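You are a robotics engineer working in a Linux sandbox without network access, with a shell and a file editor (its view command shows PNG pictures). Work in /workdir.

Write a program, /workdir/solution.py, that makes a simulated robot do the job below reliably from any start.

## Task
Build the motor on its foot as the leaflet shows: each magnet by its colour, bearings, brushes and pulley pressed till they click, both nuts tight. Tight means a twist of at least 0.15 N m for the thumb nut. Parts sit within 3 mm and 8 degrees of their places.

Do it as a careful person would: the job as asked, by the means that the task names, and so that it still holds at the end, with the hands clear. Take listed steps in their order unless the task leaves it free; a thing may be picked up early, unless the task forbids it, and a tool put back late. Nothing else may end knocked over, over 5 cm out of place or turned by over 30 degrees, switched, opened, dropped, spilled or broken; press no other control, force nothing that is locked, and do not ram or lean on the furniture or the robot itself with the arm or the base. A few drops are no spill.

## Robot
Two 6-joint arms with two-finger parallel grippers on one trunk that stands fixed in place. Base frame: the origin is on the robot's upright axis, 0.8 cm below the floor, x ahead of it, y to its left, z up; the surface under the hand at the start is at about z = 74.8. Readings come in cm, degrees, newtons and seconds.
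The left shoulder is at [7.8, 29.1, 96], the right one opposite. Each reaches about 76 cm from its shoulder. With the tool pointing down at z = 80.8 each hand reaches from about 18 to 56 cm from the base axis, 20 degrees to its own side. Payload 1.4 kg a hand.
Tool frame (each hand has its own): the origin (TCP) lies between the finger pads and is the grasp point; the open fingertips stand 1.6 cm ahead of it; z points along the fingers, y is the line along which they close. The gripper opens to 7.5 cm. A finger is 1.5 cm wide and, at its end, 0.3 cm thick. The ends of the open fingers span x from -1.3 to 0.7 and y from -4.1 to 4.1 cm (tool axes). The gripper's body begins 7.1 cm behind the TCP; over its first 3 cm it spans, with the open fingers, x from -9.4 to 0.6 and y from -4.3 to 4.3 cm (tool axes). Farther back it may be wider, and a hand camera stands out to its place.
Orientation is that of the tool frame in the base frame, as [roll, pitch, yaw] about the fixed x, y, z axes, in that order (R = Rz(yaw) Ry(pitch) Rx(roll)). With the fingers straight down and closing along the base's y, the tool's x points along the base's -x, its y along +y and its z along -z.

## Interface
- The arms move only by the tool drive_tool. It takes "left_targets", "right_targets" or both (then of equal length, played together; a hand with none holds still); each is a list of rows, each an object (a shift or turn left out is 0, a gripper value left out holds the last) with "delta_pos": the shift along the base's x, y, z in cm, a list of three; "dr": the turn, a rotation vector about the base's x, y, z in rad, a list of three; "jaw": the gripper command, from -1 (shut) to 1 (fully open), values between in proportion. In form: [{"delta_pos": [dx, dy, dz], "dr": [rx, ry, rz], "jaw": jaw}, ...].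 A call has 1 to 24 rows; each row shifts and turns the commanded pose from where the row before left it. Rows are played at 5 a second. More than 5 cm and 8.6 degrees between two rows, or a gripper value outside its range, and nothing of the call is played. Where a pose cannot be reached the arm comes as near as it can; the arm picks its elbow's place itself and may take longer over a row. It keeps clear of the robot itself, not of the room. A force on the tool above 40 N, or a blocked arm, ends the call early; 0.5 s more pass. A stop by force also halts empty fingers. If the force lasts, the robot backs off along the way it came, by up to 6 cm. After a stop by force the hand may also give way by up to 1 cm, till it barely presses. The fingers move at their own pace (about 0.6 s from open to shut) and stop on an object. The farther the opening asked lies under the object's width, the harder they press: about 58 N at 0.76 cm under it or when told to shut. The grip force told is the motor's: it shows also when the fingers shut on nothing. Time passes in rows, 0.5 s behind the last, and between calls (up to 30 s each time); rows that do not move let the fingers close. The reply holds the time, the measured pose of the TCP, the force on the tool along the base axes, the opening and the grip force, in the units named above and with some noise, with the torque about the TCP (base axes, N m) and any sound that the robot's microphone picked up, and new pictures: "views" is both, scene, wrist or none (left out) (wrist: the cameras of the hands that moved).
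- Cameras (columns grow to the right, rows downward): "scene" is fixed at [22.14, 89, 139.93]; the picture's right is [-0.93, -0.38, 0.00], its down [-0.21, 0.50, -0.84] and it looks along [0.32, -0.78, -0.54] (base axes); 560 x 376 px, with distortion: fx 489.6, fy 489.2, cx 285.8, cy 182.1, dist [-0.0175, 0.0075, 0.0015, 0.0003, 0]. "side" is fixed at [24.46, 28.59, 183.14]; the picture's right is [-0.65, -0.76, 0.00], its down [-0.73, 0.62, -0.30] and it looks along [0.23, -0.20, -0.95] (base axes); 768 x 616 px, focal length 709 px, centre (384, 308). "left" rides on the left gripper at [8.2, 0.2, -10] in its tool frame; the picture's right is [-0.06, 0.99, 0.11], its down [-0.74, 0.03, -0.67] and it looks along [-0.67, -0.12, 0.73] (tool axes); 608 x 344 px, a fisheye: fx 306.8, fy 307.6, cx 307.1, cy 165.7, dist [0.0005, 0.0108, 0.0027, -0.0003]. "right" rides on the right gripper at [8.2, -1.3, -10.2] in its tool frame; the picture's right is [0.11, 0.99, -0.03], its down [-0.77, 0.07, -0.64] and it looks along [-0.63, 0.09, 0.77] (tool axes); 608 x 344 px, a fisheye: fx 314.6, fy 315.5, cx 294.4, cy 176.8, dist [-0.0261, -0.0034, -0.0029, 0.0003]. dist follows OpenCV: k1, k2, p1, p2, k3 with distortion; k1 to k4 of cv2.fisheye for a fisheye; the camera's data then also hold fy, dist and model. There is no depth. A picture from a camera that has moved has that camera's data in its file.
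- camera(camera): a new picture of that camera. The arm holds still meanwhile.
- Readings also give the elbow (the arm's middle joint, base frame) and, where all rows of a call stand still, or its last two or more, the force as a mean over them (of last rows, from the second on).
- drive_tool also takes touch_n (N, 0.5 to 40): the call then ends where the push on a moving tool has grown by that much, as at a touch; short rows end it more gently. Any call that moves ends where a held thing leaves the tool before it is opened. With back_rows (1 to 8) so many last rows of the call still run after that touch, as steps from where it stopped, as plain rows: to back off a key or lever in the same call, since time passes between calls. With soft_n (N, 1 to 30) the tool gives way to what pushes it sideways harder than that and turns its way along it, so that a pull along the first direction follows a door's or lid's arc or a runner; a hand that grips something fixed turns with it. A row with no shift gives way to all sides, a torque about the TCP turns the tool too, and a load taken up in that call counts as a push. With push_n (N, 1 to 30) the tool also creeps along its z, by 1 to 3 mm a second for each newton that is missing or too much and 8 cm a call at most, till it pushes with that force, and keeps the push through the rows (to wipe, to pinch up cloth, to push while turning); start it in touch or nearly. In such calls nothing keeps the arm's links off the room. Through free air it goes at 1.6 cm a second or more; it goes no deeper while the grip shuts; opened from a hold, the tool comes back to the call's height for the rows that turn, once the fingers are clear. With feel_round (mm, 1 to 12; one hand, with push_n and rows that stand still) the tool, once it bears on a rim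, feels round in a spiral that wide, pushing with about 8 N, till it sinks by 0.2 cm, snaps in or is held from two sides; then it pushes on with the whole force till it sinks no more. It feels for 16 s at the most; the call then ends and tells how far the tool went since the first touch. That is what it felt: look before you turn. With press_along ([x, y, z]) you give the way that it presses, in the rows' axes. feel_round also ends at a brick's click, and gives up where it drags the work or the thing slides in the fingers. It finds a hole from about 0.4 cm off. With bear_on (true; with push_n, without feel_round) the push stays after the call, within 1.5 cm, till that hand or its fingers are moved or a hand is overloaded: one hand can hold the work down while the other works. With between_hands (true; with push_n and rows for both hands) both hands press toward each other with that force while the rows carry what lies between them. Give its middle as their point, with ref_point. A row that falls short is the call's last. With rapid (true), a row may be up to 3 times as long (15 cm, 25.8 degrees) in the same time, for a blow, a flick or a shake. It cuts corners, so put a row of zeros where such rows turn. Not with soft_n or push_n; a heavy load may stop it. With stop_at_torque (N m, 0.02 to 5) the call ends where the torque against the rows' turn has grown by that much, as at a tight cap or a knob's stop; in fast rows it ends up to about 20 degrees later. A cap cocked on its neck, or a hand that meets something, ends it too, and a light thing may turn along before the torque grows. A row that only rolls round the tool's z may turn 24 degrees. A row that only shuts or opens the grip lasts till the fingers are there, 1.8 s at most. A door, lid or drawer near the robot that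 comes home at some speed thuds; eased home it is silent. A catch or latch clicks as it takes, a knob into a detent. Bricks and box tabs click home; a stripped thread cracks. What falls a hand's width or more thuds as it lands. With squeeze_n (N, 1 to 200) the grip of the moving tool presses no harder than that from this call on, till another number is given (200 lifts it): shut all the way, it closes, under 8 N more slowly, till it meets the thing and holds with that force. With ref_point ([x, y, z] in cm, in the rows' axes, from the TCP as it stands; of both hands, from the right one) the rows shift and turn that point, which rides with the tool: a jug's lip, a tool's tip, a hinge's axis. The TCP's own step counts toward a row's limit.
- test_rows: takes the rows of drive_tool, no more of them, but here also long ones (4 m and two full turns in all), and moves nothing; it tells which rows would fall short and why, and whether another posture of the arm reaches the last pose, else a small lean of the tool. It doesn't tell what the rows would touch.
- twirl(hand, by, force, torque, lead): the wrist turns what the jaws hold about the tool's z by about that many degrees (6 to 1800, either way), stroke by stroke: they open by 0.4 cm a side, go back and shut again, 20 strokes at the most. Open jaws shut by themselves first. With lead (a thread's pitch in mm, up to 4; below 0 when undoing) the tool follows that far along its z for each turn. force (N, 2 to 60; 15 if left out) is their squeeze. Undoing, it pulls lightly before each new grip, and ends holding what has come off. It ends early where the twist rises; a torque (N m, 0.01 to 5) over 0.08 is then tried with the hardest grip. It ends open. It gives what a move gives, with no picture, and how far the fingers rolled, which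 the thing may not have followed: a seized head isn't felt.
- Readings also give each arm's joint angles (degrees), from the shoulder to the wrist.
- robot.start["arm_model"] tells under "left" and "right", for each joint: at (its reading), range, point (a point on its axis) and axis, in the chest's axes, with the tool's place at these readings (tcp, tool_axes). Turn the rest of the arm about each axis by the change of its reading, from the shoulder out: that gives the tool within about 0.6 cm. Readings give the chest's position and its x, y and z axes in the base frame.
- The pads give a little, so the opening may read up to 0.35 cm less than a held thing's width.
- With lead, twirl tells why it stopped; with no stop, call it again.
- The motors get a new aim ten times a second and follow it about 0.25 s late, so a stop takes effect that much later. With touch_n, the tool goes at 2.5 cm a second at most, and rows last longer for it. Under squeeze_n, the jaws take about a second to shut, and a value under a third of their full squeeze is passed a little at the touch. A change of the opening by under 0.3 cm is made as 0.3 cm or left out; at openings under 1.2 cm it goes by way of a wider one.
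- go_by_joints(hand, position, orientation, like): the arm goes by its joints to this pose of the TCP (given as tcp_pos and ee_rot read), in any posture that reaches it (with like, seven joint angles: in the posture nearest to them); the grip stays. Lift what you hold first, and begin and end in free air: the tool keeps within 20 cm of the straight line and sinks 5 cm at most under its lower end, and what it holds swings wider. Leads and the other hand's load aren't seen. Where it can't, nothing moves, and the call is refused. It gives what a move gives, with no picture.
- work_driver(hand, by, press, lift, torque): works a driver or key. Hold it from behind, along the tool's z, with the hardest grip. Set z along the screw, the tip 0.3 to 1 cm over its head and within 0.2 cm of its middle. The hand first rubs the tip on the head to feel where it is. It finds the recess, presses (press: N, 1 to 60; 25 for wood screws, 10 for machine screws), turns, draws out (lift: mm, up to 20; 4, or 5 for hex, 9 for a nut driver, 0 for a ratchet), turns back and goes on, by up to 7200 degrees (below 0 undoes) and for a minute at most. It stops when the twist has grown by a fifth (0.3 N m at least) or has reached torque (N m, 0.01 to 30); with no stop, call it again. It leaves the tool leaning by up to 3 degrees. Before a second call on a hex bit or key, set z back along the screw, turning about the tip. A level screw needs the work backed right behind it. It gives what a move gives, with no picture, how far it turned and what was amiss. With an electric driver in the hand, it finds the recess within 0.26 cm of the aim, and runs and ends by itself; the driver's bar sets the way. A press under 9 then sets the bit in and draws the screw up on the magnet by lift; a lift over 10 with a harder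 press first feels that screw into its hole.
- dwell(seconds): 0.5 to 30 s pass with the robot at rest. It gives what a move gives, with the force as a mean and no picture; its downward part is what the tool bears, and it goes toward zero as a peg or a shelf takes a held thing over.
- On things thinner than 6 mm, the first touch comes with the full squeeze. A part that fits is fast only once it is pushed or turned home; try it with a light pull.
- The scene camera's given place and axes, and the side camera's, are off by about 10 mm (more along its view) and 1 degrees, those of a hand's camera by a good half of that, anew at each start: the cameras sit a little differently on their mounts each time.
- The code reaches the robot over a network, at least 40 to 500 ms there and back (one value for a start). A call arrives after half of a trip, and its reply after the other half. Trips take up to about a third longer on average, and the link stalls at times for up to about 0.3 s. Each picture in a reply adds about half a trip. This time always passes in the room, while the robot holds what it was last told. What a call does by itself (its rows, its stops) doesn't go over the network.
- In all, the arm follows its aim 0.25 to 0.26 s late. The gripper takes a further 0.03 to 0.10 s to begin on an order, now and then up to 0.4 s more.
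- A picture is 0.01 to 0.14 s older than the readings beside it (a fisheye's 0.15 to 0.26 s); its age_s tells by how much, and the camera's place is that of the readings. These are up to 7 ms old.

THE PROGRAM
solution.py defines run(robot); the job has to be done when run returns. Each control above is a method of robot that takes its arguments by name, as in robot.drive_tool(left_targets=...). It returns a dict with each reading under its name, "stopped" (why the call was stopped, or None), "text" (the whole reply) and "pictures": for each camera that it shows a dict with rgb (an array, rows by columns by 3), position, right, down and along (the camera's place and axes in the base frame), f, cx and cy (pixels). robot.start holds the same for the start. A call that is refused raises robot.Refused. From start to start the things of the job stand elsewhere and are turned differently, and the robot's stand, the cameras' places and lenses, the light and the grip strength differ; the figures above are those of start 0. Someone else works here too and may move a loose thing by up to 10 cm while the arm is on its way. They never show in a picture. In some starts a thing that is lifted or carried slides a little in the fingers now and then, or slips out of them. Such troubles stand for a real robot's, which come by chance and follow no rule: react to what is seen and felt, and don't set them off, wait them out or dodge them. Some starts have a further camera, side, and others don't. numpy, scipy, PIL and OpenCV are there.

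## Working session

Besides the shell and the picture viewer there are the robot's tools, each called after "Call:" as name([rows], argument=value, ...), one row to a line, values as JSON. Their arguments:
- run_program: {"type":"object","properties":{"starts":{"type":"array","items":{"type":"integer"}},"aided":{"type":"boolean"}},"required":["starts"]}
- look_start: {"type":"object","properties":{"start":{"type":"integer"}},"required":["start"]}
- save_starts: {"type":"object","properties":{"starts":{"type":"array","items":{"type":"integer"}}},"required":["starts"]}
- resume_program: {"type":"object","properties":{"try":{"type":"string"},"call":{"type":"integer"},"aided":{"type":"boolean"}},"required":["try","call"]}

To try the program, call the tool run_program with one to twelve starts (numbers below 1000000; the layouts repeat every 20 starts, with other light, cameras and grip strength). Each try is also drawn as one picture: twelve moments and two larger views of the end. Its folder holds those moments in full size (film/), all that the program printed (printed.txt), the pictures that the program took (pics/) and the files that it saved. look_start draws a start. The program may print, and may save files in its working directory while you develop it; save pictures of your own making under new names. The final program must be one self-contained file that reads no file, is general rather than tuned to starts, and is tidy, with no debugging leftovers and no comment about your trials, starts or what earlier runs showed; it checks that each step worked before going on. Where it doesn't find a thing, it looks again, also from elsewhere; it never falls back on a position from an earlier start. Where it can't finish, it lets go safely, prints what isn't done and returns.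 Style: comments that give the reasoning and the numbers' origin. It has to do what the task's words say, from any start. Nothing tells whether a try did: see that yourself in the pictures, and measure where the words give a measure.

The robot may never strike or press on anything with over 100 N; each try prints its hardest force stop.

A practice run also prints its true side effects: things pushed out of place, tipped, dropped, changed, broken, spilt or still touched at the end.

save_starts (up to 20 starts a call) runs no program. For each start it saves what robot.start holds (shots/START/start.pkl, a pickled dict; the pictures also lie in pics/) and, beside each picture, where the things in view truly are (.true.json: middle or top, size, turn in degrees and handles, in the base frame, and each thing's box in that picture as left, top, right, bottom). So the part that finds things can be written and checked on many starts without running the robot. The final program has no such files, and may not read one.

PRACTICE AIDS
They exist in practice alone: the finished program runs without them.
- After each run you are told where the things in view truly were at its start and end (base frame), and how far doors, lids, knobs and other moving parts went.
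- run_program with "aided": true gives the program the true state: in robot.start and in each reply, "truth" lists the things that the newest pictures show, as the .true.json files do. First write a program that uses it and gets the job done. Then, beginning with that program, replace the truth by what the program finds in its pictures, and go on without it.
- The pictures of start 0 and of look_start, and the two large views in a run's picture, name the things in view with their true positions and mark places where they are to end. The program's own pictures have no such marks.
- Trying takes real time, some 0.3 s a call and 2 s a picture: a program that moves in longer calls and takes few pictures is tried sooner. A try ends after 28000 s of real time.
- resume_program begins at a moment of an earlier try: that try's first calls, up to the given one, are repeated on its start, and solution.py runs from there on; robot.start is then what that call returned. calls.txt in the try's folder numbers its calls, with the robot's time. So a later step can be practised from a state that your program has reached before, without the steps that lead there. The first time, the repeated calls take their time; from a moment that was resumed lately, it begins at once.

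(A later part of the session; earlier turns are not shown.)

```bash
cd /workdir && cat src/e_table.py src/f_fit.py
```

```text
# ---------------------------------------------------------------- the table's grain as a map

GRID = 8                               # map cells per cm: a hand camera's resolution from 38 cm
MAP_LOW, MAP_SIZE = np.array([16.0, -72.0]), (76 * GRID, 160 * GRID)
BLOCK = 24                             # cells per patch: 3 cm hold several streaks of the grain
# What the calibrated arm model leaves open: degrees per joint, then rad and cm at the camera.
JOINT_DOUBT = np.array([0.14, 0.1, 0.1, 0.16, 0.16, 0.2])
POSE_DOUBT = np.array([0.001] * 3 + [0.03] * 3)


class View:
    """One picture of a hand camera with the arm's state; T is the best estimate of the camera's pose."""

    def __init__(self, arm, picture):
        self.arm, self.lens, self.rgb = arm, arm.lens, np.ascontiguousarray(picture["rgb"])
        self.q = arm.kin.refine(arm.q, stated_pose(picture) @ inverse(arm.stated_mount))
        self.slack, self.width = arm.slack.copy(), arm.width
        self.T = self.predicted()
        self.other_hand = (arm.other.tool(), arm.other.width)
        self.floats = None

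    @property
    def free(self):
        return hand_mask(self.arm, self.width)

    def image(self):
        if self.floats is None:
            self.floats = self.rgb.astype(np.float32)
        return self.floats

    def hands(self):
        return (self.T @ inverse(self.arm.mount), self.width), self.other_hand

    def angles(self):
        return self.q + self.arm.bend(self.q) - self.slack

    def predicted(self):
        return self.arm.kin.forward(self.angles()) @ self.arm.mount

    def jacobian(self):
        return self.arm.kin.jacobian(self.angles(), self.T[:3, 3]) * math.radians(1)

    def doubt(self):
        J = self.jacobian() * JOINT_DOUBT
        return J @ J.T + np.diag(POSE_DOUBT ** 2)

    def project(self, points):
        return self.lens.project((points - self.T[:3, 3]) @ self.T[:3, :3])

    def shows(self, uv):
        return sample(self.free, uv) > 0.99

    def logs(self):
        return np.log(blur(self.rgb.astype(np.float32), 0.9) + 8)


def tints(logs):
    """Two colour measures free of brightness: the first is even all over the table, the second shows its grain."""
    return logs @ np.array([[-0.4, 1.0], [1.0, -0.7], [-0.6, -0.3]], np.float32)


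class Grain:
    """The grain on a piece of the map, with weights that say where it is known."""

    def __init__(self, texture, weight, soft=0.0):
        self.texture = blur(texture, soft) if soft else texture
        self.weight = weight
        self.inner = cv2.erode((weight > 0).astype(np.float32), disc(2))
        self.dx, self.dy = cv2.Sobel(self.texture, -1, 1, 0) / 8, cv2.Sobel(self.texture, -1, 0, 1) / 8

    def flow(self, other):
        """Patch centres, how far the other's grain lies from this one's there (cells), and root weights."""
        rows, columns = (n // BLOCK for n in self.texture.shape)
        both = self.inner * other.inner

        def mean(x):
            return cv2.resize((x * both)[:rows * BLOCK, :columns * BLOCK], (columns, rows), interpolation=cv2.INTER_AREA)

        full = mean(1) > 0.5
        if not full.any():
            return np.zeros((0, 2)), np.zeros((0, 2)), np.zeros((0, 2, 2))
        change = self.texture - other.texture
        # Products of the two pictures' gradients: their noise is independent and drops out.
        mixed = mean(self.dx * other.dy + self.dy * other.dx) / 2
        H = np.stack([mean(self.dx * other.dx), mixed, mixed, mean(self.dy * other.dy)], -1)[full].reshape(-1, 2, 2).astype(float)
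        pull = np.stack([mean((self.dx + other.dx) * change), mean((self.dy + other.dy) * change)], -1)[full] / 2
        values, vectors = np.linalg.eigh(H)
        noise = mean(change * change)[full] + 1e-7
        good = (values[:, 0] > 1e-9) & (mean(self.texture * other.texture)[full] > 0.6 * noise)
        # About 20 independent samples lie in a patch.
        weight = np.sqrt(20 * values[good] / noise[good, None])[..., None] * vectors[good].transpose(0, 2, 1) * GRID
        return (np.argwhere(full)[good][:, ::-1] + 0.5) * BLOCK, np.linalg.solve(H[good], pull[good][..., None])[..., 0], weight


class Table:
    """The table top's height and grain. Matching pictures on it finds where the cameras truly were."""

    def __init__(self, height):
        self.z = height
        self.tint = {}
        self.sum, self.weight = np.zeros(MAP_SIZE[::-1], np.float32), np.zeros(MAP_SIZE[::-1], np.float32)

    def points(self, cells):
        xy = cells / GRID + MAP_LOW
        return np.concatenate([xy, np.full(xy.shape[:-1] + (1,), self.z)], -1)

    def learn_colour(self, views):
        for side in {view.arm.side for view in views}:
            seen = []
            for view in views:
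                if view.arm.side == side:
                    uv, sharp = self.lookup(view)
                    uv = uv[::8, 14 * GRID:46 * GRID:8][sharp[::8, 14 * GRID:46 * GRID:8] > 0]
                    seen.append(sample(tints(view.logs()), uv[view.shows(uv)]))
            self.tint[side] = np.median(np.concatenate(seen), 0)

    def lookup(self, view, window=None):
        """For each map cell its pixel in the view, and a weight that falls with the pixel's size on the table."""
        (x0, y0), (x1, y1) = window or ((0, 0), MAP_SIZE)
        coarse = np.stack(np.meshgrid(np.arange(x0, x1, 4), np.arange(y0, y1, 4)), -1) + 1.5
        points = self.points(coarse)
        stretch = ((points - view.T[:3, 3]) ** 2).sum(-1) / max(view.T[2, 3] - self.z, 0.1)
        fine = cv2.resize(np.dstack([view.project(points), stretch]).astype(np.float32), (x1 - x0, y1 - y0))
        return np.ascontiguousarray(fine[..., :2]), (fine[..., 2] < 110) / (1 + (fine[..., 2] / 45) ** 4)

    def grain(self, view, window=None, hidden=None):
        logs = view.logs()
        tint = tints(logs)
        edge = np.sqrt((cv2.Sobel(logs, -1, 1, 0) ** 2 + cv2.Sobel(logs, -1, 0, 1) ** 2).sum(-1)) / 8
        bare = (np.abs(tint[..., 0] - self.tint[view.arm.side][0]) < 0.08) & (edge < 0.06)
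        bare = cv2.morphologyEx(bare.astype(np.uint8), cv2.MORPH_CLOSE, disc(1)) * view.free
        bare = cv2.erode(bare if hidden is None else bare * ~hidden, disc(2))
        uv, sharp = self.lookup(view, window)
        known = ((cv2.remap(bare, uv, None, cv2.INTER_LINEAR) > 0.99) & (sharp > 0)).astype(np.float32)
        flat = cv2.remap(np.ascontiguousarray(tint[..., 1]), uv, None, cv2.INTER_LINEAR) * known
        # A band pass: without the sensor's grain, and without the slow changes of the light.
        texture = blur(flat, 1) / (blur(known, 1) + 1e-5) - blur(flat, 6) / (blur(known, 6) + 1e-5)
        return texture * known, (known * sharp).astype(np.float32)

    def rays(self, view, cells):
        return unit(apply(inverse(view.T), self.points(cells)))

    def hits(self, T, rays):
        """Where a camera's rays meet the table, and how that changes as the camera turns and shifts."""
        d = rays @ T[:3, :3].T
        reach = d * ((self.z - T[2, 3]) / d[:, 2:])
        slide = np.concatenate([np.tile(np.eye(2), (len(d), 1, 1)), (-d[:, :2] / d[:, 2:])[..., None]], -1)
        return T[:2, 3] + reach[:, :2], np.concatenate([np.cross(reach[:, None], slide), slide], -1)

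    def coarse_matches(self, views):
        """Features of the grain, for pictures that may still be 10 cm out of register."""
        sift, found, matches = cv2.SIFT_create(contrastThreshold=0.02, edgeThreshold=30), [], []
        for view in views:
            texture, weight = self.grain(view)
            image = np.clip(128 + 2000 * texture, 0, 255).astype(np.uint8)
            keys = list({k.pt: k for k in sift.detect(image, cv2.erode((weight > 0).astype(np.uint8), disc(4)))}.values())
            for key in keys:
                key.angle = 0
            keys, codes = sift.compute(image, keys)
            found.append((np.array([k.pt for k in keys]), codes))
        for i, j in itertools.combinations(range(len(views)), 2):
            if min(len(found[i][0]), len(found[j][0])) < 10:
                continue
            pairs = [a for a, b in cv2.BFMatcher().knnMatch(found[i][1], found[j][1], 2) if a.distance < 0.8 * b.distance]
            a, b = found[i][0][[p.queryIdx for p in pairs]], found[j][0][[p.trainIdx for p in pairs]]
            near = np.linalg.norm(a - b, axis=1) < 15 * GRID
            if near.sum() < 8:
                continue
            warp, agree = cv2.estimateAffine2D(a[near], b[near], ransacReprojThreshold=5)
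            if warp is not None and agree.sum() >= 8 and np.abs(warp[:, :2] - np.eye(2)).max() < 0.5:
                keep = np.flatnonzero(near)[agree[:, 0] > 0]
                matches.append((i, j, self.rays(views[i], a[keep]), self.rays(views[j], b[keep]),
                                np.tile(np.eye(2) / 0.15, (len(keep), 1, 1))))
        return matches

    def fine_matches(self, views):
        grains, matches = [Grain(*self.grain(view)) for view in views], []
        for i, j in itertools.combinations(range(len(views)), 2):
            cells, shift, weight = grains[i].flow(grains[j])
            if len(cells) >= 4:
                matches.append((i, j, self.rays(views[i], cells - shift / 2), self.rays(views[j], cells + shift / 2), weight))
        return matches

    def adjust(self, arms, views, matches, rounds):
        """Least squares over the cameras' poses, each arm's joint offsets and camera mount, and the table's height."""
        count = len(views)
        size = 6 * count + 12 * len(arms) + 1
        heights = [view.T[2, 3] - self.z for view in views]
        for left in range(rounds, 0, -1):
            H, g = np.zeros((size, size)), np.zeros(size)

            def add(index, J, r, information=None):
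                JT = J.T if information is None else J.T @ information
                H[np.ix_(index, index)] += JT @ J
                g[index] += JT @ r

            for i, j, a, b, weight in matches:
                (x, Ja), (y, Jb) = self.hits(views[i].T, a), self.hits(views[j].T, b)
                # Misses count relative to the cameras' height, or shrinking everything would lessen them.
                height = views[i].T[2, 3] + views[j].T[2, 3] - 2 * self.z
                weight = weight * (heights[i] + heights[j]) / height
                r, J = (weight @ (x - y)[..., None])[..., 0], weight @ np.concatenate([Ja, -Jb], -1)
                J[..., [5, 11]] -= r[..., None] / height
                J = np.concatenate([J, -J[..., [5]] - J[..., [11]]], -1)
                trust = 1 / np.hypot(1, np.linalg.norm(r, axis=1) / max(2, 1.6 ** (left - 2)))
                add(np.r_[6 * i:6 * i + 6, 6 * j:6 * j + 6, size - 1],
                    (J * trust[:, None, None]).reshape(-1, 13), (r * trust[:, None]).ravel())
            for i, view in enumerate(views):
                first = 6 * count + 12 * arms.index(view.arm)
                axes = np.kron(np.eye(2), view.arm.kin.forward(view.angles())[:3, :3])
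                add(np.r_[6 * i:6 * i + 6, first:first + 12], np.hstack([np.eye(6), -view.jacobian(), -axes]),
                    difference(view.T, view.predicted()), np.linalg.inv(view.doubt()))
            for k, arm in enumerate(arms):
                first = 6 * count + 12 * k
                add(np.r_[first:first + 6], np.eye(6), arm.offset, np.diag(np.array([0.6, 0.6, 0.6, 2.5, 2.5, 2.5]) ** -2))
                add(np.r_[first + 6:first + 12], np.eye(6), difference(arm.mount, arm.seen_mount), arm.mount_information)
            H[-1, -1] += 0.1
            step = -np.linalg.solve(H, g)
            for i, view in enumerate(views):
                view.T = moved(view.T, step[6 * i:6 * i + 6])
            for k, arm in enumerate(arms):
                first = 6 * count + 12 * k
                arm.offset = arm.offset + step[first:first + 6]
                arm.mount = moved(arm.mount, step[first + 6:first + 12])
            self.z += step[-1]

    def calibrate(self, arms, views):
        self.learn_colour(views)
        self.adjust(arms, views, self.coarse_matches(views), 10)
        for _ in range(2):
            self.adjust(arms, views, self.fine_matches(views), 3)
        for view in views:
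            texture, weight = self.grain(view)
            self.sum += texture * weight
            self.weight += weight

    def register(self, view, hidden=None):
        """Corrects a new picture's camera pose by the map; the arm's model fills in what the grain leaves open."""
        middle = (view.T[:2, 3] + 16 * view.T[:2, 2] - MAP_LOW) * GRID
        low = np.clip((middle - 30 * GRID).astype(int), 0, np.array(MAP_SIZE) - 60 * GRID)
        window = (tuple(low), tuple(low + 60 * GRID))
        cut = np.s_[low[1]:low[1] + 60 * GRID, low[0]:low[0] + 60 * GRID]
        mapped = self.sum[cut] / (self.weight[cut] + 1e-6)
        expected, information = view.predicted(), np.linalg.inv(2 * view.doubt())
        H = information
        for soft in (2.0, 0.8, 0.0):
            texture, known = self.grain(view, window, hidden)
            cells, shift, weight = Grain(texture, known, soft).flow(Grain(mapped, self.weight[cut], soft))
            rays, places = self.rays(view, cells + low - shift / 2), self.points(cells + low + shift / 2)[:, :2]
            for tolerance in (12, 5, 2, 2):
                x, J = self.hits(view.T, rays)
                r = (weight @ (x - places)[..., None])[..., 0]
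                trust = 1 / np.hypot(1, np.linalg.norm(r, axis=1) / tolerance)
                J, r = (weight @ J * trust[:, None, None]).reshape(-1, 6), (r * trust[:, None]).ravel()
                H = J.T @ J + information
                view.T = moved(view.T, -np.linalg.solve(H, J.T @ r + information @ difference(view.T, expected)))
        view.information, view.patches = H, len(cells)


# ---------------------------------------------------------------- fitting shapes to the edges in pictures

class Profiles:
    """How strong an edge a view shows at each half pixel across expected edges."""

    def __init__(self, view, points, directions, reach):
        self.view, self.points = view, points
        self.uv = view.project(points)
        ahead = unit(view.project(points + 0.02 * directions) - self.uv)
        self.normal = ahead[:, ::-1] * [1, -1]
        self.offsets = np.arange(-reach - 1.5, reach + 1.6, 0.5)
        across = self.uv[:, None] + self.normal[:, None] * self.offsets[:, None]
        lines = sample(view.image(), across + ahead[:, None] * np.array([-1.3, 0, 1.3])[:, None, None, None], cv2.INTER_CUBIC)
        self.slope = gaussian_filter1d(lines.mean(0), 1.3, axis=1, order=1, mode="nearest") * 2
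        skew = gaussian_filter1d(lines[2] - lines[0], 1.3, axis=1, mode="nearest") / 2.6
        self.raw = np.sqrt(np.maximum((self.slope ** 2).sum(-1) - (skew ** 2).sum(-1), 0))
        # Half strength at a step of some 8 % a pixel, which is well above the sensor's grain.
        level = 3 + 0.08 * lines[1].mean((1, 2))[:, None]
        self.strength = self.raw ** 2 / (self.raw ** 2 + level ** 2)

    def jacobian(self, pivot):
        """Pixels across each edge for a turn about pivot and for a shift."""
        shift = np.stack([((self.view.project(self.points + 0.01 * e) - self.uv) * self.normal).sum(1) * 100 for e in np.eye(3)], 1)
        return np.c_[np.cross(self.points - pivot, shift), shift]

    def peaks(self, expected, width):
        """The place and strength of the likeliest edge near the expected offsets."""
        raw, rows = self.raw, np.arange(len(self.raw))
        crest = (raw[:, 1:-1] >= raw[:, :-2]) & (raw[:, 1:-1] > raw[:, 2:])
        merit = crest * self.strength[:, 1:-1] * raw[:, 1:-1] ** 0.3
        k = (merit * np.exp(-0.5 * ((self.offsets[1:-1] - expected[:, None]) / width) ** 2)).argmax(1) + 1
        a, b, c = raw[rows, k - 1], raw[rows, k], raw[rows, k + 1]
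        return self.offsets[k] + np.clip(0.25 * (c - a) / (2 * b - a - c + 1e-6), -0.25, 0.25), self.strength[rows, k] * crest[rows, k - 1]


def align(profiles, pivot, basis, offset, search):
    """The twist basis @ x that lays expected edges on seen ones; x + offset is a priori normal with unit spread.

    Returns x, its covariance and the share of the edges that is then found in the pictures.
    """
    Js = [p.jacobian(pivot) @ basis for p in profiles]
    size = basis.shape[1]
    x = np.zeros(size)
    if search:
        rng = np.random.default_rng(0)
        # Trials are spread where the pictures can tell them apart, and draw together round the best ones.
        pixels = math.sqrt(np.mean(np.vstack(Js) ** 2) * size)
        trials = np.vstack([x, rng.normal(0, 1.1, (900, size)) - offset])
        for spread in (0.3, 0.1, 0.0):
            merit = -0.004 * ((trials + offset) ** 2).sum(1)
            for p, J in zip(profiles, Js):
                table = gaussian_filter1d(p.strength, max(pixels * spread, 0.5), axis=1, mode="constant")[::2]
                table[:, [0, -1]] = 0
                k = np.clip((J[::2] @ trials.T - p.offsets[0]) * 2 + 0.5, 0, table.shape[1] - 1).astype(int)
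                merit += np.take_along_axis(table, k, 1).sum(0) * 2 / sum(map(len, Js))
            best = trials[np.argsort(-merit)[:10]]
            trials = np.vstack([best, np.repeat(best, 50, 0) + rng.normal(0, spread + 1e-9, (500, size))])
        x = best[0]
    for width in (2.0, 1.4, 1.0, 0.8, 0.8):
        H, g, found = np.eye(size), x + offset, []
        for p, J in zip(profiles, Js):
            place, strength = p.peaks(J @ x, width)
            miss = J @ x - place
            found.append(strength / (1 + (miss / width) ** 2) ** 2)
            # Half a pixel of error per edge point; neighbours share much of theirs.
            weight = found[-1] / 0.5 ** 2 * min(1, 150 / len(J))
            H, g = H + J.T @ (J * weight[:, None]), g + J.T @ (miss * weight)
        x = x - np.linalg.solve(H, g)
    return x, np.linalg.inv(H), np.concatenate(found).mean()


def unhidden(view, points, others):
    """Which points the view shows, with the hands as they stood and the other bodies in the way."""
    eye = view.T[:3, 3]
    seen = sample(view.lens.lit, view.project(points), cv2.INTER_NEAREST) > 0
    for tool, width in view.hands():
        a, b = (apply(inverse(tool), p) for p in (points, eye))
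        for piece in HAND:
            seen &= ~piece.blocks(a, b, width, 0.14)
    rays = unit(eye - points)
    for other in others:
        seen &= other.entries(points, rays, 0.025).min(0) > np.linalg.norm(eye - points, axis=-1)
    return seen


def spread(turn, shift):
    """A basis of twists from the spreads of the turn (degrees) and of the shift (cm) along the base's axes."""
    sigma = np.r_[np.radians(turn) * np.ones(3), np.array(shift) * np.ones(3)]
    return np.diag(sigma)[:, sigma > 0]


def on_table(turn, shift):
    return spread((0, 0, turn), (shift, shift, 0))


class Fit:
    """Moves bodies, as one rigid group, onto their edges in the views."""

    def __init__(self, bodies, views, basis, others=(), rounds=3, search=True):
        self.pivot, self.x = bodies[0].middle(), np.zeros(basis.shape[1])
        self.support, self.count, self.doubt = 0.0, 0, basis @ basis.T
        self.change = np.eye(4)
        starts = [body.T for body in bodies]
        for turn in range(rounds):
            wide, profiles = search and turn < (rounds + 1) // 3, []
            for view in views:
                eye, edges = view.T[:3, 3], []
                for body in bodies:
                    points, directions = body.edges(eye)
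                    seen = unhidden(view, points, [b for b in (*bodies, *others) if b is not body])
                    seen &= np.abs((unit(points - eye) * directions).sum(1)) < 0.97
                    edges.append(np.c_[points, directions][seen])
                edges = np.vstack(edges)
                if len(edges) >= 6:
                    sway = np.abs(basis[3:]).max() + np.abs(basis[:3]).max() * bodies[0].shape.radius
                    reach = min(3 + 2.2 * sway * view.lens.focal[0] / np.linalg.norm(eye - self.pivot), 60) if wide else 4
                    profiles.append(Profiles(view, edges[:, :3], edges[:, 3:], round(reach)))
            if not profiles:
                self.support, self.count = 0.0, 0
                break
            step, doubt, self.support = align(profiles, self.pivot + (basis @ self.x)[3:], basis, self.x, wide)
            self.x, self.doubt = self.x + step, basis @ doubt @ basis.T
            self.count = sum(len(p.uv) for p in profiles)
            self.change = moved(pose(None, self.pivot), basis @ self.x) @ pose(None, -self.pivot)
            for body, T in zip(bodies, starts):
                body.T = self.change @ T
        self.twist = basis @ self.x


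def finger_edges(width, eye):
    points, directions = [], []
    for side, (k, line) in itertools.product((1, -1), enumerate(FINGER_LINES)):
        # The pad's edges are outlines only when the camera looks at the pad's face.
        if k < 2 or width / 2 - side * eye[1] > 1.0:
            a, b = (np.array(line) + [0, width / 2, 0]) * [1, side, 1]
            count = 4 if k == 3 else 16
            points.append(a + (b - a) * np.linspace(0, 1, count)[:, None])
            directions.append(np.tile(unit(b - a), (count, 1)))
    return np.vstack(points), np.vstack(directions)
```

```bash
cd /workdir && cat exp/base.py exp/e5.py exp/off7.py exp/fing2.py ut.py tr.py
```

```text
import pickle, time
class Log:
    def __init__(s, robot):
        s.r = robot; s.log = [("start", {}, robot.start)]; s.start = robot.start; s.Refused = robot.Refused; s.last = robot.start
    def __getattr__(s, n):
        f = getattr(s.r, n)
        def g(**k):
            t = time.time()
            o = f(**k); o["wall"] = time.time() - t
            s.log.append((n, k, o))
            if "left_tcp_pos" in o: s.last = o
            return o
        return g
    def save(s):
        pickle.dump(s.log, open("log.pkl", "wb"))
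def reading(o, side):
    return pose(Rotation.from_euler("xyz", o[side + "_ee_rot"], degrees=True).as_matrix(), o[side + "_tcp_pos"])
DOWN = np.diag([-1.0, 1.0, -1.0])
class A:
    def __init__(s, r, side):
        s.r = r; s.side = side; s.cmd = reading(r.start, side); s.k = Kinematics(r.start, side) if "arm_model" in r.start else None
    def now(s): return reading(s.r.last, s.side)
    def go(s, T, jaw=None, step=3.0, still=0, **k):
        d = T[:3, 3] - s.cmd[:3, 3]; w = rotvec(T[:3, :3] @ s.cmd[:3, :3].T)
        n = max(1, int(np.ceil(max(np.linalg.norm(d) / step, np.linalg.norm(w) / 0.12))))
        rows = [{"delta_pos": (d / n).tolist(), "dr": (w / n).tolist()} for i in range(n)] + [{} for i in range(still)]
        if jaw is not None: rows[0]["jaw"] = jaw
        while rows:
            o = s.r.drive_tool(**{s.side + "_targets": rows[:24]}, **k); rows = rows[24:]
        s.cmd = T.copy(); N = s.now()
        if VERB or o["stopped"]: print(s.side[0], "t%.1f w%.1f" % (o["clock"], o["wall"]), T[:3, 3].round(2), "err", (N[:3, 3] - T[:3, 3]).round(2), np.degrees(rotvec(N[:3, :3] @ T[:3, :3].T)).round(1), "F", o[s.side + "_contact_force"],
              "dq", (s.k.solve(N)[0] - s.k.solve(T)[0]).round(2), o["stopped"])
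        return o
np.set_printoptions(suppress=True, precision=3, linewidth=200)
def run(robot):
    r = Log(robot)
    try: main(r)
    except Exception as e:
        import traceback; open('err.txt','w').write(traceback.format_exc()); print('CRASH',repr(e)[:150])
    finally: r.save()
def campose(p):
    u,_,vt=np.linalg.svd(np.array([p["right"],p["down"],p["along"]]).T)
    return pose(u@vt,p["position"])
def viewpose(a, P, az, el, d, zmin, offs=(0,8,15)):
    C = inverse(reading(a.r.start,a.side)) @ campose(a.r.start["pictures"][a.side])
    best=None
    for daz in range(-180,180,10):
      for sp in range(-60,61,15):
        for off in offs:
          A_=np.radians(az+daz); E=np.radians(el)
          z=np.array([np.cos(A_)*np.cos(E),np.sin(A_)*np.cos(E),-np.sin(E)]); x=np.array([-np.sin(A_),np.cos(A_),0])
          R=np.array([x,np.cross(z,x),z]).T@about([0,0,1],sp)@about([1,0,0],-off)
          T=pose(R,np.array(P)-z*d)@inverse(C)
          q,m=a.k.solve(T)
          low=apply(T,[[0,4.1,1.6],[0,-4.1,1.6],[-9.4,5,-7],[-9.4,-5,-7],[10,0,-8]])[:,2].min()
          if m>4 and low>zmin:
            c=abs(daz)+abs(sp)*.5+off*.3
            if best is None or c<best[0]: best=(c,T)
    return None if best is None else best[1]
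def hop(a,T,z=93,**k):
    U=a.cmd.copy(); U[2,3]=max(U[2,3],z); a.go(U,step=4)
    U=T.copy(); U[2,3]=max(U[2,3],z); a.go(U,step=4)
    return a.go(T,still=2,**k)
VERB=False
def play(a, qs, **k):
    rows=[]
    for q in qs:
        T=a.k.forward(q)
        rows.append({"delta_pos":(T[:3,3]-a.cmd[:3,3]).tolist(),"dr":rotvec(T[:3,:3]@a.cmd[:3,:3].T).tolist()}); a.cmd=T
    o=a.r.drive_tool(**{a.side+"_targets":rows},**k)
    if o["stopped"]: print("STOP",o["stopped"])
    return a.k.solve(a.now())[0]
def jgo(a,q,still=0,**k):
    qa=a.k.solve(a.cmd)[0]
    n=int(max(np.abs((q-qa)*[1.3,1.3,1.3,1,1,1]).sum()/7.5,1))+1
    qs=[qa+(q-qa)*t for t in np.linspace(0,1,n+1)[1:]]+[q]*still
    while len(qs)>24: play(a,qs[:24]); qs=qs[24:]
    return play(a,qs,**k)
SV=[[-35,12,92,76,90,0],[-25,42,58,70,90,-80],[-10,42,58,80,110,70],[0,0,110,70,90,0],[10,42,58,75,70,-70],[25,45,55,60,90,0],[30,42,58,75,70,85],[50,10,95,75,90,20],[50,25,80,75,105,90]]
def main(r):
    L = A(r, "left"); R = A(r, "right")
    th={}
    for t in r.start["truth"]: th.setdefault(t["name"],[]).append(t)
    z0=th["motor foot"][0]["foot_top_z"][0]
    def tag(t): r.log[-1][2]["tag"]=t
    for a in (L,R): jgo(a,np.array(SV[0],float))
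    for a in (L,R):
        a.go(a.cmd,jaw=-1)
        for q in SV: jgo(a,np.array(q,float),still=2,views="wrist"); tag("survey")
        jgo(a,np.array([-10,30,80,70,60 if a is L else 60,90.]))
        for j in (-1,-.5,0,.5,1): a.go(a.cmd,jaw=j,still=4,views="wrist"); tag("finger")
        jgo(a,np.array(SV[0],float))
    rng=np.random.default_rng(1)
    a=L
    for roll in (-110,-55,0,55,110):
        T=pose(about(UP,45+roll)@DOWN,[33,-10,z0+15]); R.go(T,still=2,views="wrist"); tag("posed")
        for az,el in ((-100,25),(-70,40)):
            U=viewpose(L,T[:3,3]+[0,0,4],az,el,33,z0+15,offs=(-15,-8))
            L.go(U,still=2,views="wrist"); tag("other")
    jgo(R,np.array(SV[0],float))
    obs=np.array([[*t["centre"][:2],t["foot_top_z"][1],max(t["size"])/2] for t in r.start["truth"]])
    G=np.array([[0,4.1,1.6],[0,-4.1,1.6],[-9.4,6,-7],[-9.4,-6,-7],[0,6,-7],[0,-6,-7],[-4,0,-7],[-3,5,-3],[-3,-5,-3],[10,0,-8],[2,0,-12],[-4,0,-15],[-4,0,-22]])
    for a,sg in ((L,1),(R,-1)):
        C = inverse(reading(r.start,a.side)) @ campose(r.start["pictures"][a.side])
        for n in sorted(th,key=lambda n:th[n][0]["centre"][1]*sg):
            t=min(th[n],key=lambda t:t["centre"][0])
            if t["centre"][1]*sg<0: continue
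            P=np.array(t["centre"]); size=max(t["size"]); 
            if n=="motor foot": P[2]-=2.5
            cand=[]
            for i in range(2500):
                Rm=rot(np.r_[rng.normal(0,.5,2),0])@about(UP,rng.uniform(-180,180))@DOWN
                d=rng.uniform(10,16)+size*.8
                T=pose(Rm,P-Rm@apply(C,unit([rng.uniform(-.2,.2),rng.uniform(-.3,-.1),1])*d))
                g=apply(T,G)
                if g[:,2].min()<z0+2.5 or g[:,0].min()<20 or g[:,0].max()>70: continue
                if (np.maximum(np.linalg.norm(g[:,None,:2]-obs[:,:2],axis=-1)-obs[:,3]-2,g[:,None,2]-obs[:,2])<2.5).any(): continue
                if a.k.solve(T)[1]>3: cand.append((d,unit(P-(T@C)[:3,3]),T))
            got=[]
            for k in range(4 if cand else 0):
                c=max(cand,key=lambda c:min([np.linalg.norm(c[1]-g) for g in got]+[1])-c[0]*.08); got.append(c[1])
                U=a.cmd.copy(); 
                for W in (U,c[2]):
                    h=max(h for h in range(0,20) if h==0 or (W[2,3]+h<z0+18 and a.k.solve(shifted(W,[0,0,h]))[1]>0))
                    q=a.k.solve(shifted(W,[0,0,h]))[0]
                    if W is U: a.go(shifted(W,[0,0,h]))
                    q2=q.copy()
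                    while apply(a.k.forward(q2),G)[:,2].min()<z0+15: q2[1]-=2
                    jgo(a,q2)
                jgo(a,q); a.go(c[2],still=2,views="wrist"); tag(n)
        q=a.k.solve(a.cmd)[0]; q[1]-=25; jgo(a,q); jgo(a,np.array(SV[0],float))
import sys;sys.path.insert(0,'/workdir')
from ut import *
import time,os
exec(open('/workdir/exp/tmpmask.py').read()+''.join(open(f).read() for f in sorted(glob.glob('/workdir/src/[a-f]_*.py'))))
def getviews(s,cache=True):
    L=load(7,s)
    class R: start=L[0][2]
    arms=[Arm(R,x) for x in('left','right')]
    V=[];arms[0].other,arms[1].other=arms[1],arms[0]
    for a in arms: a.seen_mount=a.mount; a.mount_information=np.diag(np.array([.009]*3+[.6]*3)**-2); a.cT=a.reading
    for _,k,o in L[1:]:
        for a in arms:
            m=a.q
            for row in k.get(a.side+'_targets',[]):
                a.cT=moved(a.cT,np.r_[row.get('dr',[0,0,0]),row.get('delta_pos',[0,0,0])]);c=a.kin.solve(a.cT)[0]
                d=np.clip(m,c-BAND,c+BAND);a.slack=np.clip(a.slack+d-m,-PLAY,PLAY);m=d
            a.read(o)
            if a.side in o['pictures']:
                v=View(a,o['pictures'][a.side]);v.tag=o.get('tag');v.truth=o['truth'];V.append(v)
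    f=f'/tmp/v7_{s}.pkl'
    tb=Table(74.)
    if cache and os.path.exists(f):
        Ts,tb.__dict__,ar=pickle.load(open(f,'rb'))
        for v,T in zip(V,Ts): v.T=T
        for a,x in zip(arms,ar): a.offset,a.mount=x
    else:
        t=time.time();tb.calibrate(arms,[v for v in V if v.tag=='survey']);print('time',time.time()-t,'z',tb.z,L[0][2]['truth'][0]['foot_top_z'])
        for a in arms: print(a.offset.round(2),(difference(a.mount,a.stated_mount)*[57,57,57,1,1,1]).round(2))
        t=time.time();E=[]
        for v in V:
            if v.tag!='survey':
                v.T=v.predicted();tb.register(v);E.append(np.r_[difference(v.T,v.predicted())*[57,57,57,1,1,1],v.patches,np.sqrt(np.diag(np.linalg.inv(v.information)))*[57,57,57,1,1,1]])
        E=np.array(E);print((time.time()-t)/len(E),E.mean(0).round(2),E.std(0).round(2),np.abs(E).max(0).round(2),sep='\n')
        pickle.dump(([v.T for v in V],tb.__dict__,[(a.offset,a.mount) for a in arms]),open(f,'wb'))
    return V,tb,arms
if __name__=='__main__':
    ims=[]
    for s in (17,7):
        V,tb,arms=getviews(s,False)
    g=lambda v:(255*(v.rgb[:,:,::-1]/255.)**.6).astype(np.uint8)
    V,tb,arms=getviews(17)
    F=[v for v in V if v.tag=='finger'];O=[v for v in V if v.tag=='other']
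    grid([cv2.resize(g(v)[110:,80:540],None,fx=2,fy=2,interpolation=cv2.INTER_CUBIC) for v in (F[5],F[7],F[9],F[4])],2)
    grid([lab(g(v)[::-1,::-1],i) for i,v in enumerate(O[:9])],3,'/tmp/b.png')
exec(open('/workdir/exp/off7.py').read().split("if __name__")[0])
from scipy.optimize import least_squares
from scipy.sparse import lil_matrix
cams=[]
for s in range(20):
    if s in (7,17):
        V,tb,arms=getviews(s)
        for a in arms: cams.append((a,[v for v in V if v.tag=='finger' and v.arm is a]))
    else:
        class R: start=pickle.load(open(f'/workdir/shots/{s}/start.pkl','rb'))
        for x in('left','right'):
            a=Arm(R,x);a.other=a;cams.append((a,[View(a,R.start['pictures'][x])]))
for a,vs in cams:
    a.mount=a.stated_mount
    for v,w in zip(vs[::-1],(7.5,5.625,3.75,1.875,0)): v.width=w
B=spread(.55,.55)
def fitm(a,vs):
    x=np.zeros(6);a.mount=a.stated_mount;pv=a.mount[:3,3]
    for t in range(5):
        P=[]
        for v in vs: v.T=a.mount;P.append(Profiles(v,*finger_edges(v.width,pv),50 if t<2 else 4))
        st,d,sup=align(P,pv,-B,x,t<2);x+=st;a.mount=moved(a.stated_mount,B@x)
    return x,sup,P
for it in range(3):
    obs=[];X=[]
    for i,(a,vs) in enumerate(cams):
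        x,sup,P=fitm(a,vs);X.append(np.r_[x,sup])
        for v,p in zip(vs,P):
            t,w=p.peaks(np.zeros(len(p.uv)),2.5 if it==0 else 1.2);obs.append((i,v,p.uv+p.normal*t[:,None],p.normal,w*(sup>.3)))
    X=np.array(X);print('sup',np.sort(X[:,6]).round(2)[[0,1,2,3,10,20,39]],'x',X[:,:6].mean(0),X[:,:6].std(0))
    L0=np.array(FINGER_LINES);xs=X[:,:6].copy();dl=np.zeros(24)
    def res(i,x,dl):
        global FINGER_LINES
        FINGER_LINES=L0+dl.reshape(4,2,3);out=[]
        for k,v,uv,n,w in obs:
            if k==i:
                v.T=moved(v.arm.stated_mount,B@x);out.append(((v.project(finger_edges(v.width,v.arm.stated_mount[:3,3])[0])-uv)*n).sum(1)*w/.4)
        return np.concatenate(out)
    for k in range(5):
        H=np.eye(264);H[240:,240:]*=1/.3**2;g=np.r_[xs.ravel(),dl/.3**2]
        for i in range(40):
            r=res(i,xs[i],dl);J=np.array([(res(i,xs[i]+e[:6]*1e-3,dl+e[6:]*1e-3)-r)*1e3 for e in np.eye(30)]).T;w=1/(1+(r/2)**2)
            ix=np.r_[6*i:6*i+6,240:264];H[np.ix_(ix,ix)]+=J.T@(J*w[:,None]);g[ix]+=J.T@(r*w)
        d=-np.linalg.solve(H,g);xs+=d[:240].reshape(40,6);dl+=d[240:]
    print('rms',np.median(np.abs(np.concatenate([res(i,xs[i],dl) for i in range(40)])))*.4,FINGER_LINES.round(2).tolist())
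print(xs.mean(0)*.55,xs.std(0)*.55,xs[[14,15,34,35]]*.55)
ims=[]
for i,k in ((35,0),(35,4),(0,0),(9,0)):
    a,vs=cams[i];fitm(a,vs);v=vs[k];v.T=a.mount;im=cv2.resize((v.rgb[:,:,::-1]*(1+(1-v.free[...,None])*[1,0,0])).clip(0,255).astype(np.uint8),None,fx=1.5,fy=1.5)
    for u in v.project(finger_edges(v.width,a.mount[:3,3])[0]): cv2.circle(im,tuple(((u+.5)*1.5-.5).round().astype(int)),1,(0,0,255),-1)
    ims.append(im[130:])
grid(ims,2)
import pickle,glob,cv2,numpy as np,sys
sys.path.insert(0,'/workdir/src')
np.set_printoptions(suppress=True,precision=3,linewidth=200)
def rd(n,s='*'): return glob.glob(f'/workdir/runs/{int(n):03d}_start{s}')[0]
def load(n,s='*'): return pickle.load(open(rd(n,s)+'/log.pkl','rb'))
def grid(ims,w,path='/tmp/a.png'):
    H=max(i.shape[0] for i in ims);W=max(i.shape[1] for i in ims)
    ims=[np.pad(i,((0,H-i.shape[0]),(0,W-i.shape[1]),(0,0))) for i in ims]
    while len(ims)%w: ims.append(ims[0]*0)
    cv2.imwrite(path,np.vstack([np.hstack(ims[i:i+w]) for i in range(0,len(ims),w)]))
def bgr(p): return np.ascontiguousarray(p['rgb'][:,:,::-1])
def lab(im,t):
    im=im.copy();cv2.putText(im,str(t),(4,16),0,.55,(0,255,255),1,cv2.LINE_AA);return im
from cam import project
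def look(p,P,half=4,n=380):
    """virtual pinhole view centred on P, world-up upright; half = half width in cm at P"""
    c=np.asarray(p['position']);z=np.asarray(P,float)-c;z/=np.linalg.norm(z)
    x=np.cross(z,[0,0,1]);x/=np.linalg.norm(x);y=np.cross(z,x)
    g=np.linspace(-half,half,n);U,V=np.meshgrid(g,g)
    uv=project(p,np.asarray(P)+U[...,None]*x+V[...,None]*y).astype(np.float32)
    return cv2.remap(bgr(p),uv[...,0],uv[...,1],cv2.INTER_LANCZOS4)
import json,glob,pickle
def truth(s):
    out=[]
    for f in sorted(glob.glob(f'/workdir/shots/{s}/pics/*.true.json')):
        for t in json.load(open(f))['things']:
            if not any(o['name']==t['name'] and o['centre']==t['centre'] for o in out): out.append(t)
    return sorted(out,key=lambda t:t['name'])
if __name__=='__main__':
    names={}
    for s in range(20):
        for t in truth(s): names.setdefault(t['name'],[]).append((s,t))
    for n,l in names.items():
        print(n)
        print('  '+' | '.join(f"{s}:{t['centre'][0]:.0f},{t['centre'][1]:.0f} y{t['yaw']:.0f} t{t['tilt']}" for s,t in l))
        print('  sizes',sorted(set(tuple(t['size']) for s,t in l)))
    print([ (s,'side' in pickle.load(open(f'shots/{s}/start.pkl','rb'))['pictures']) for s in range(20)])
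```

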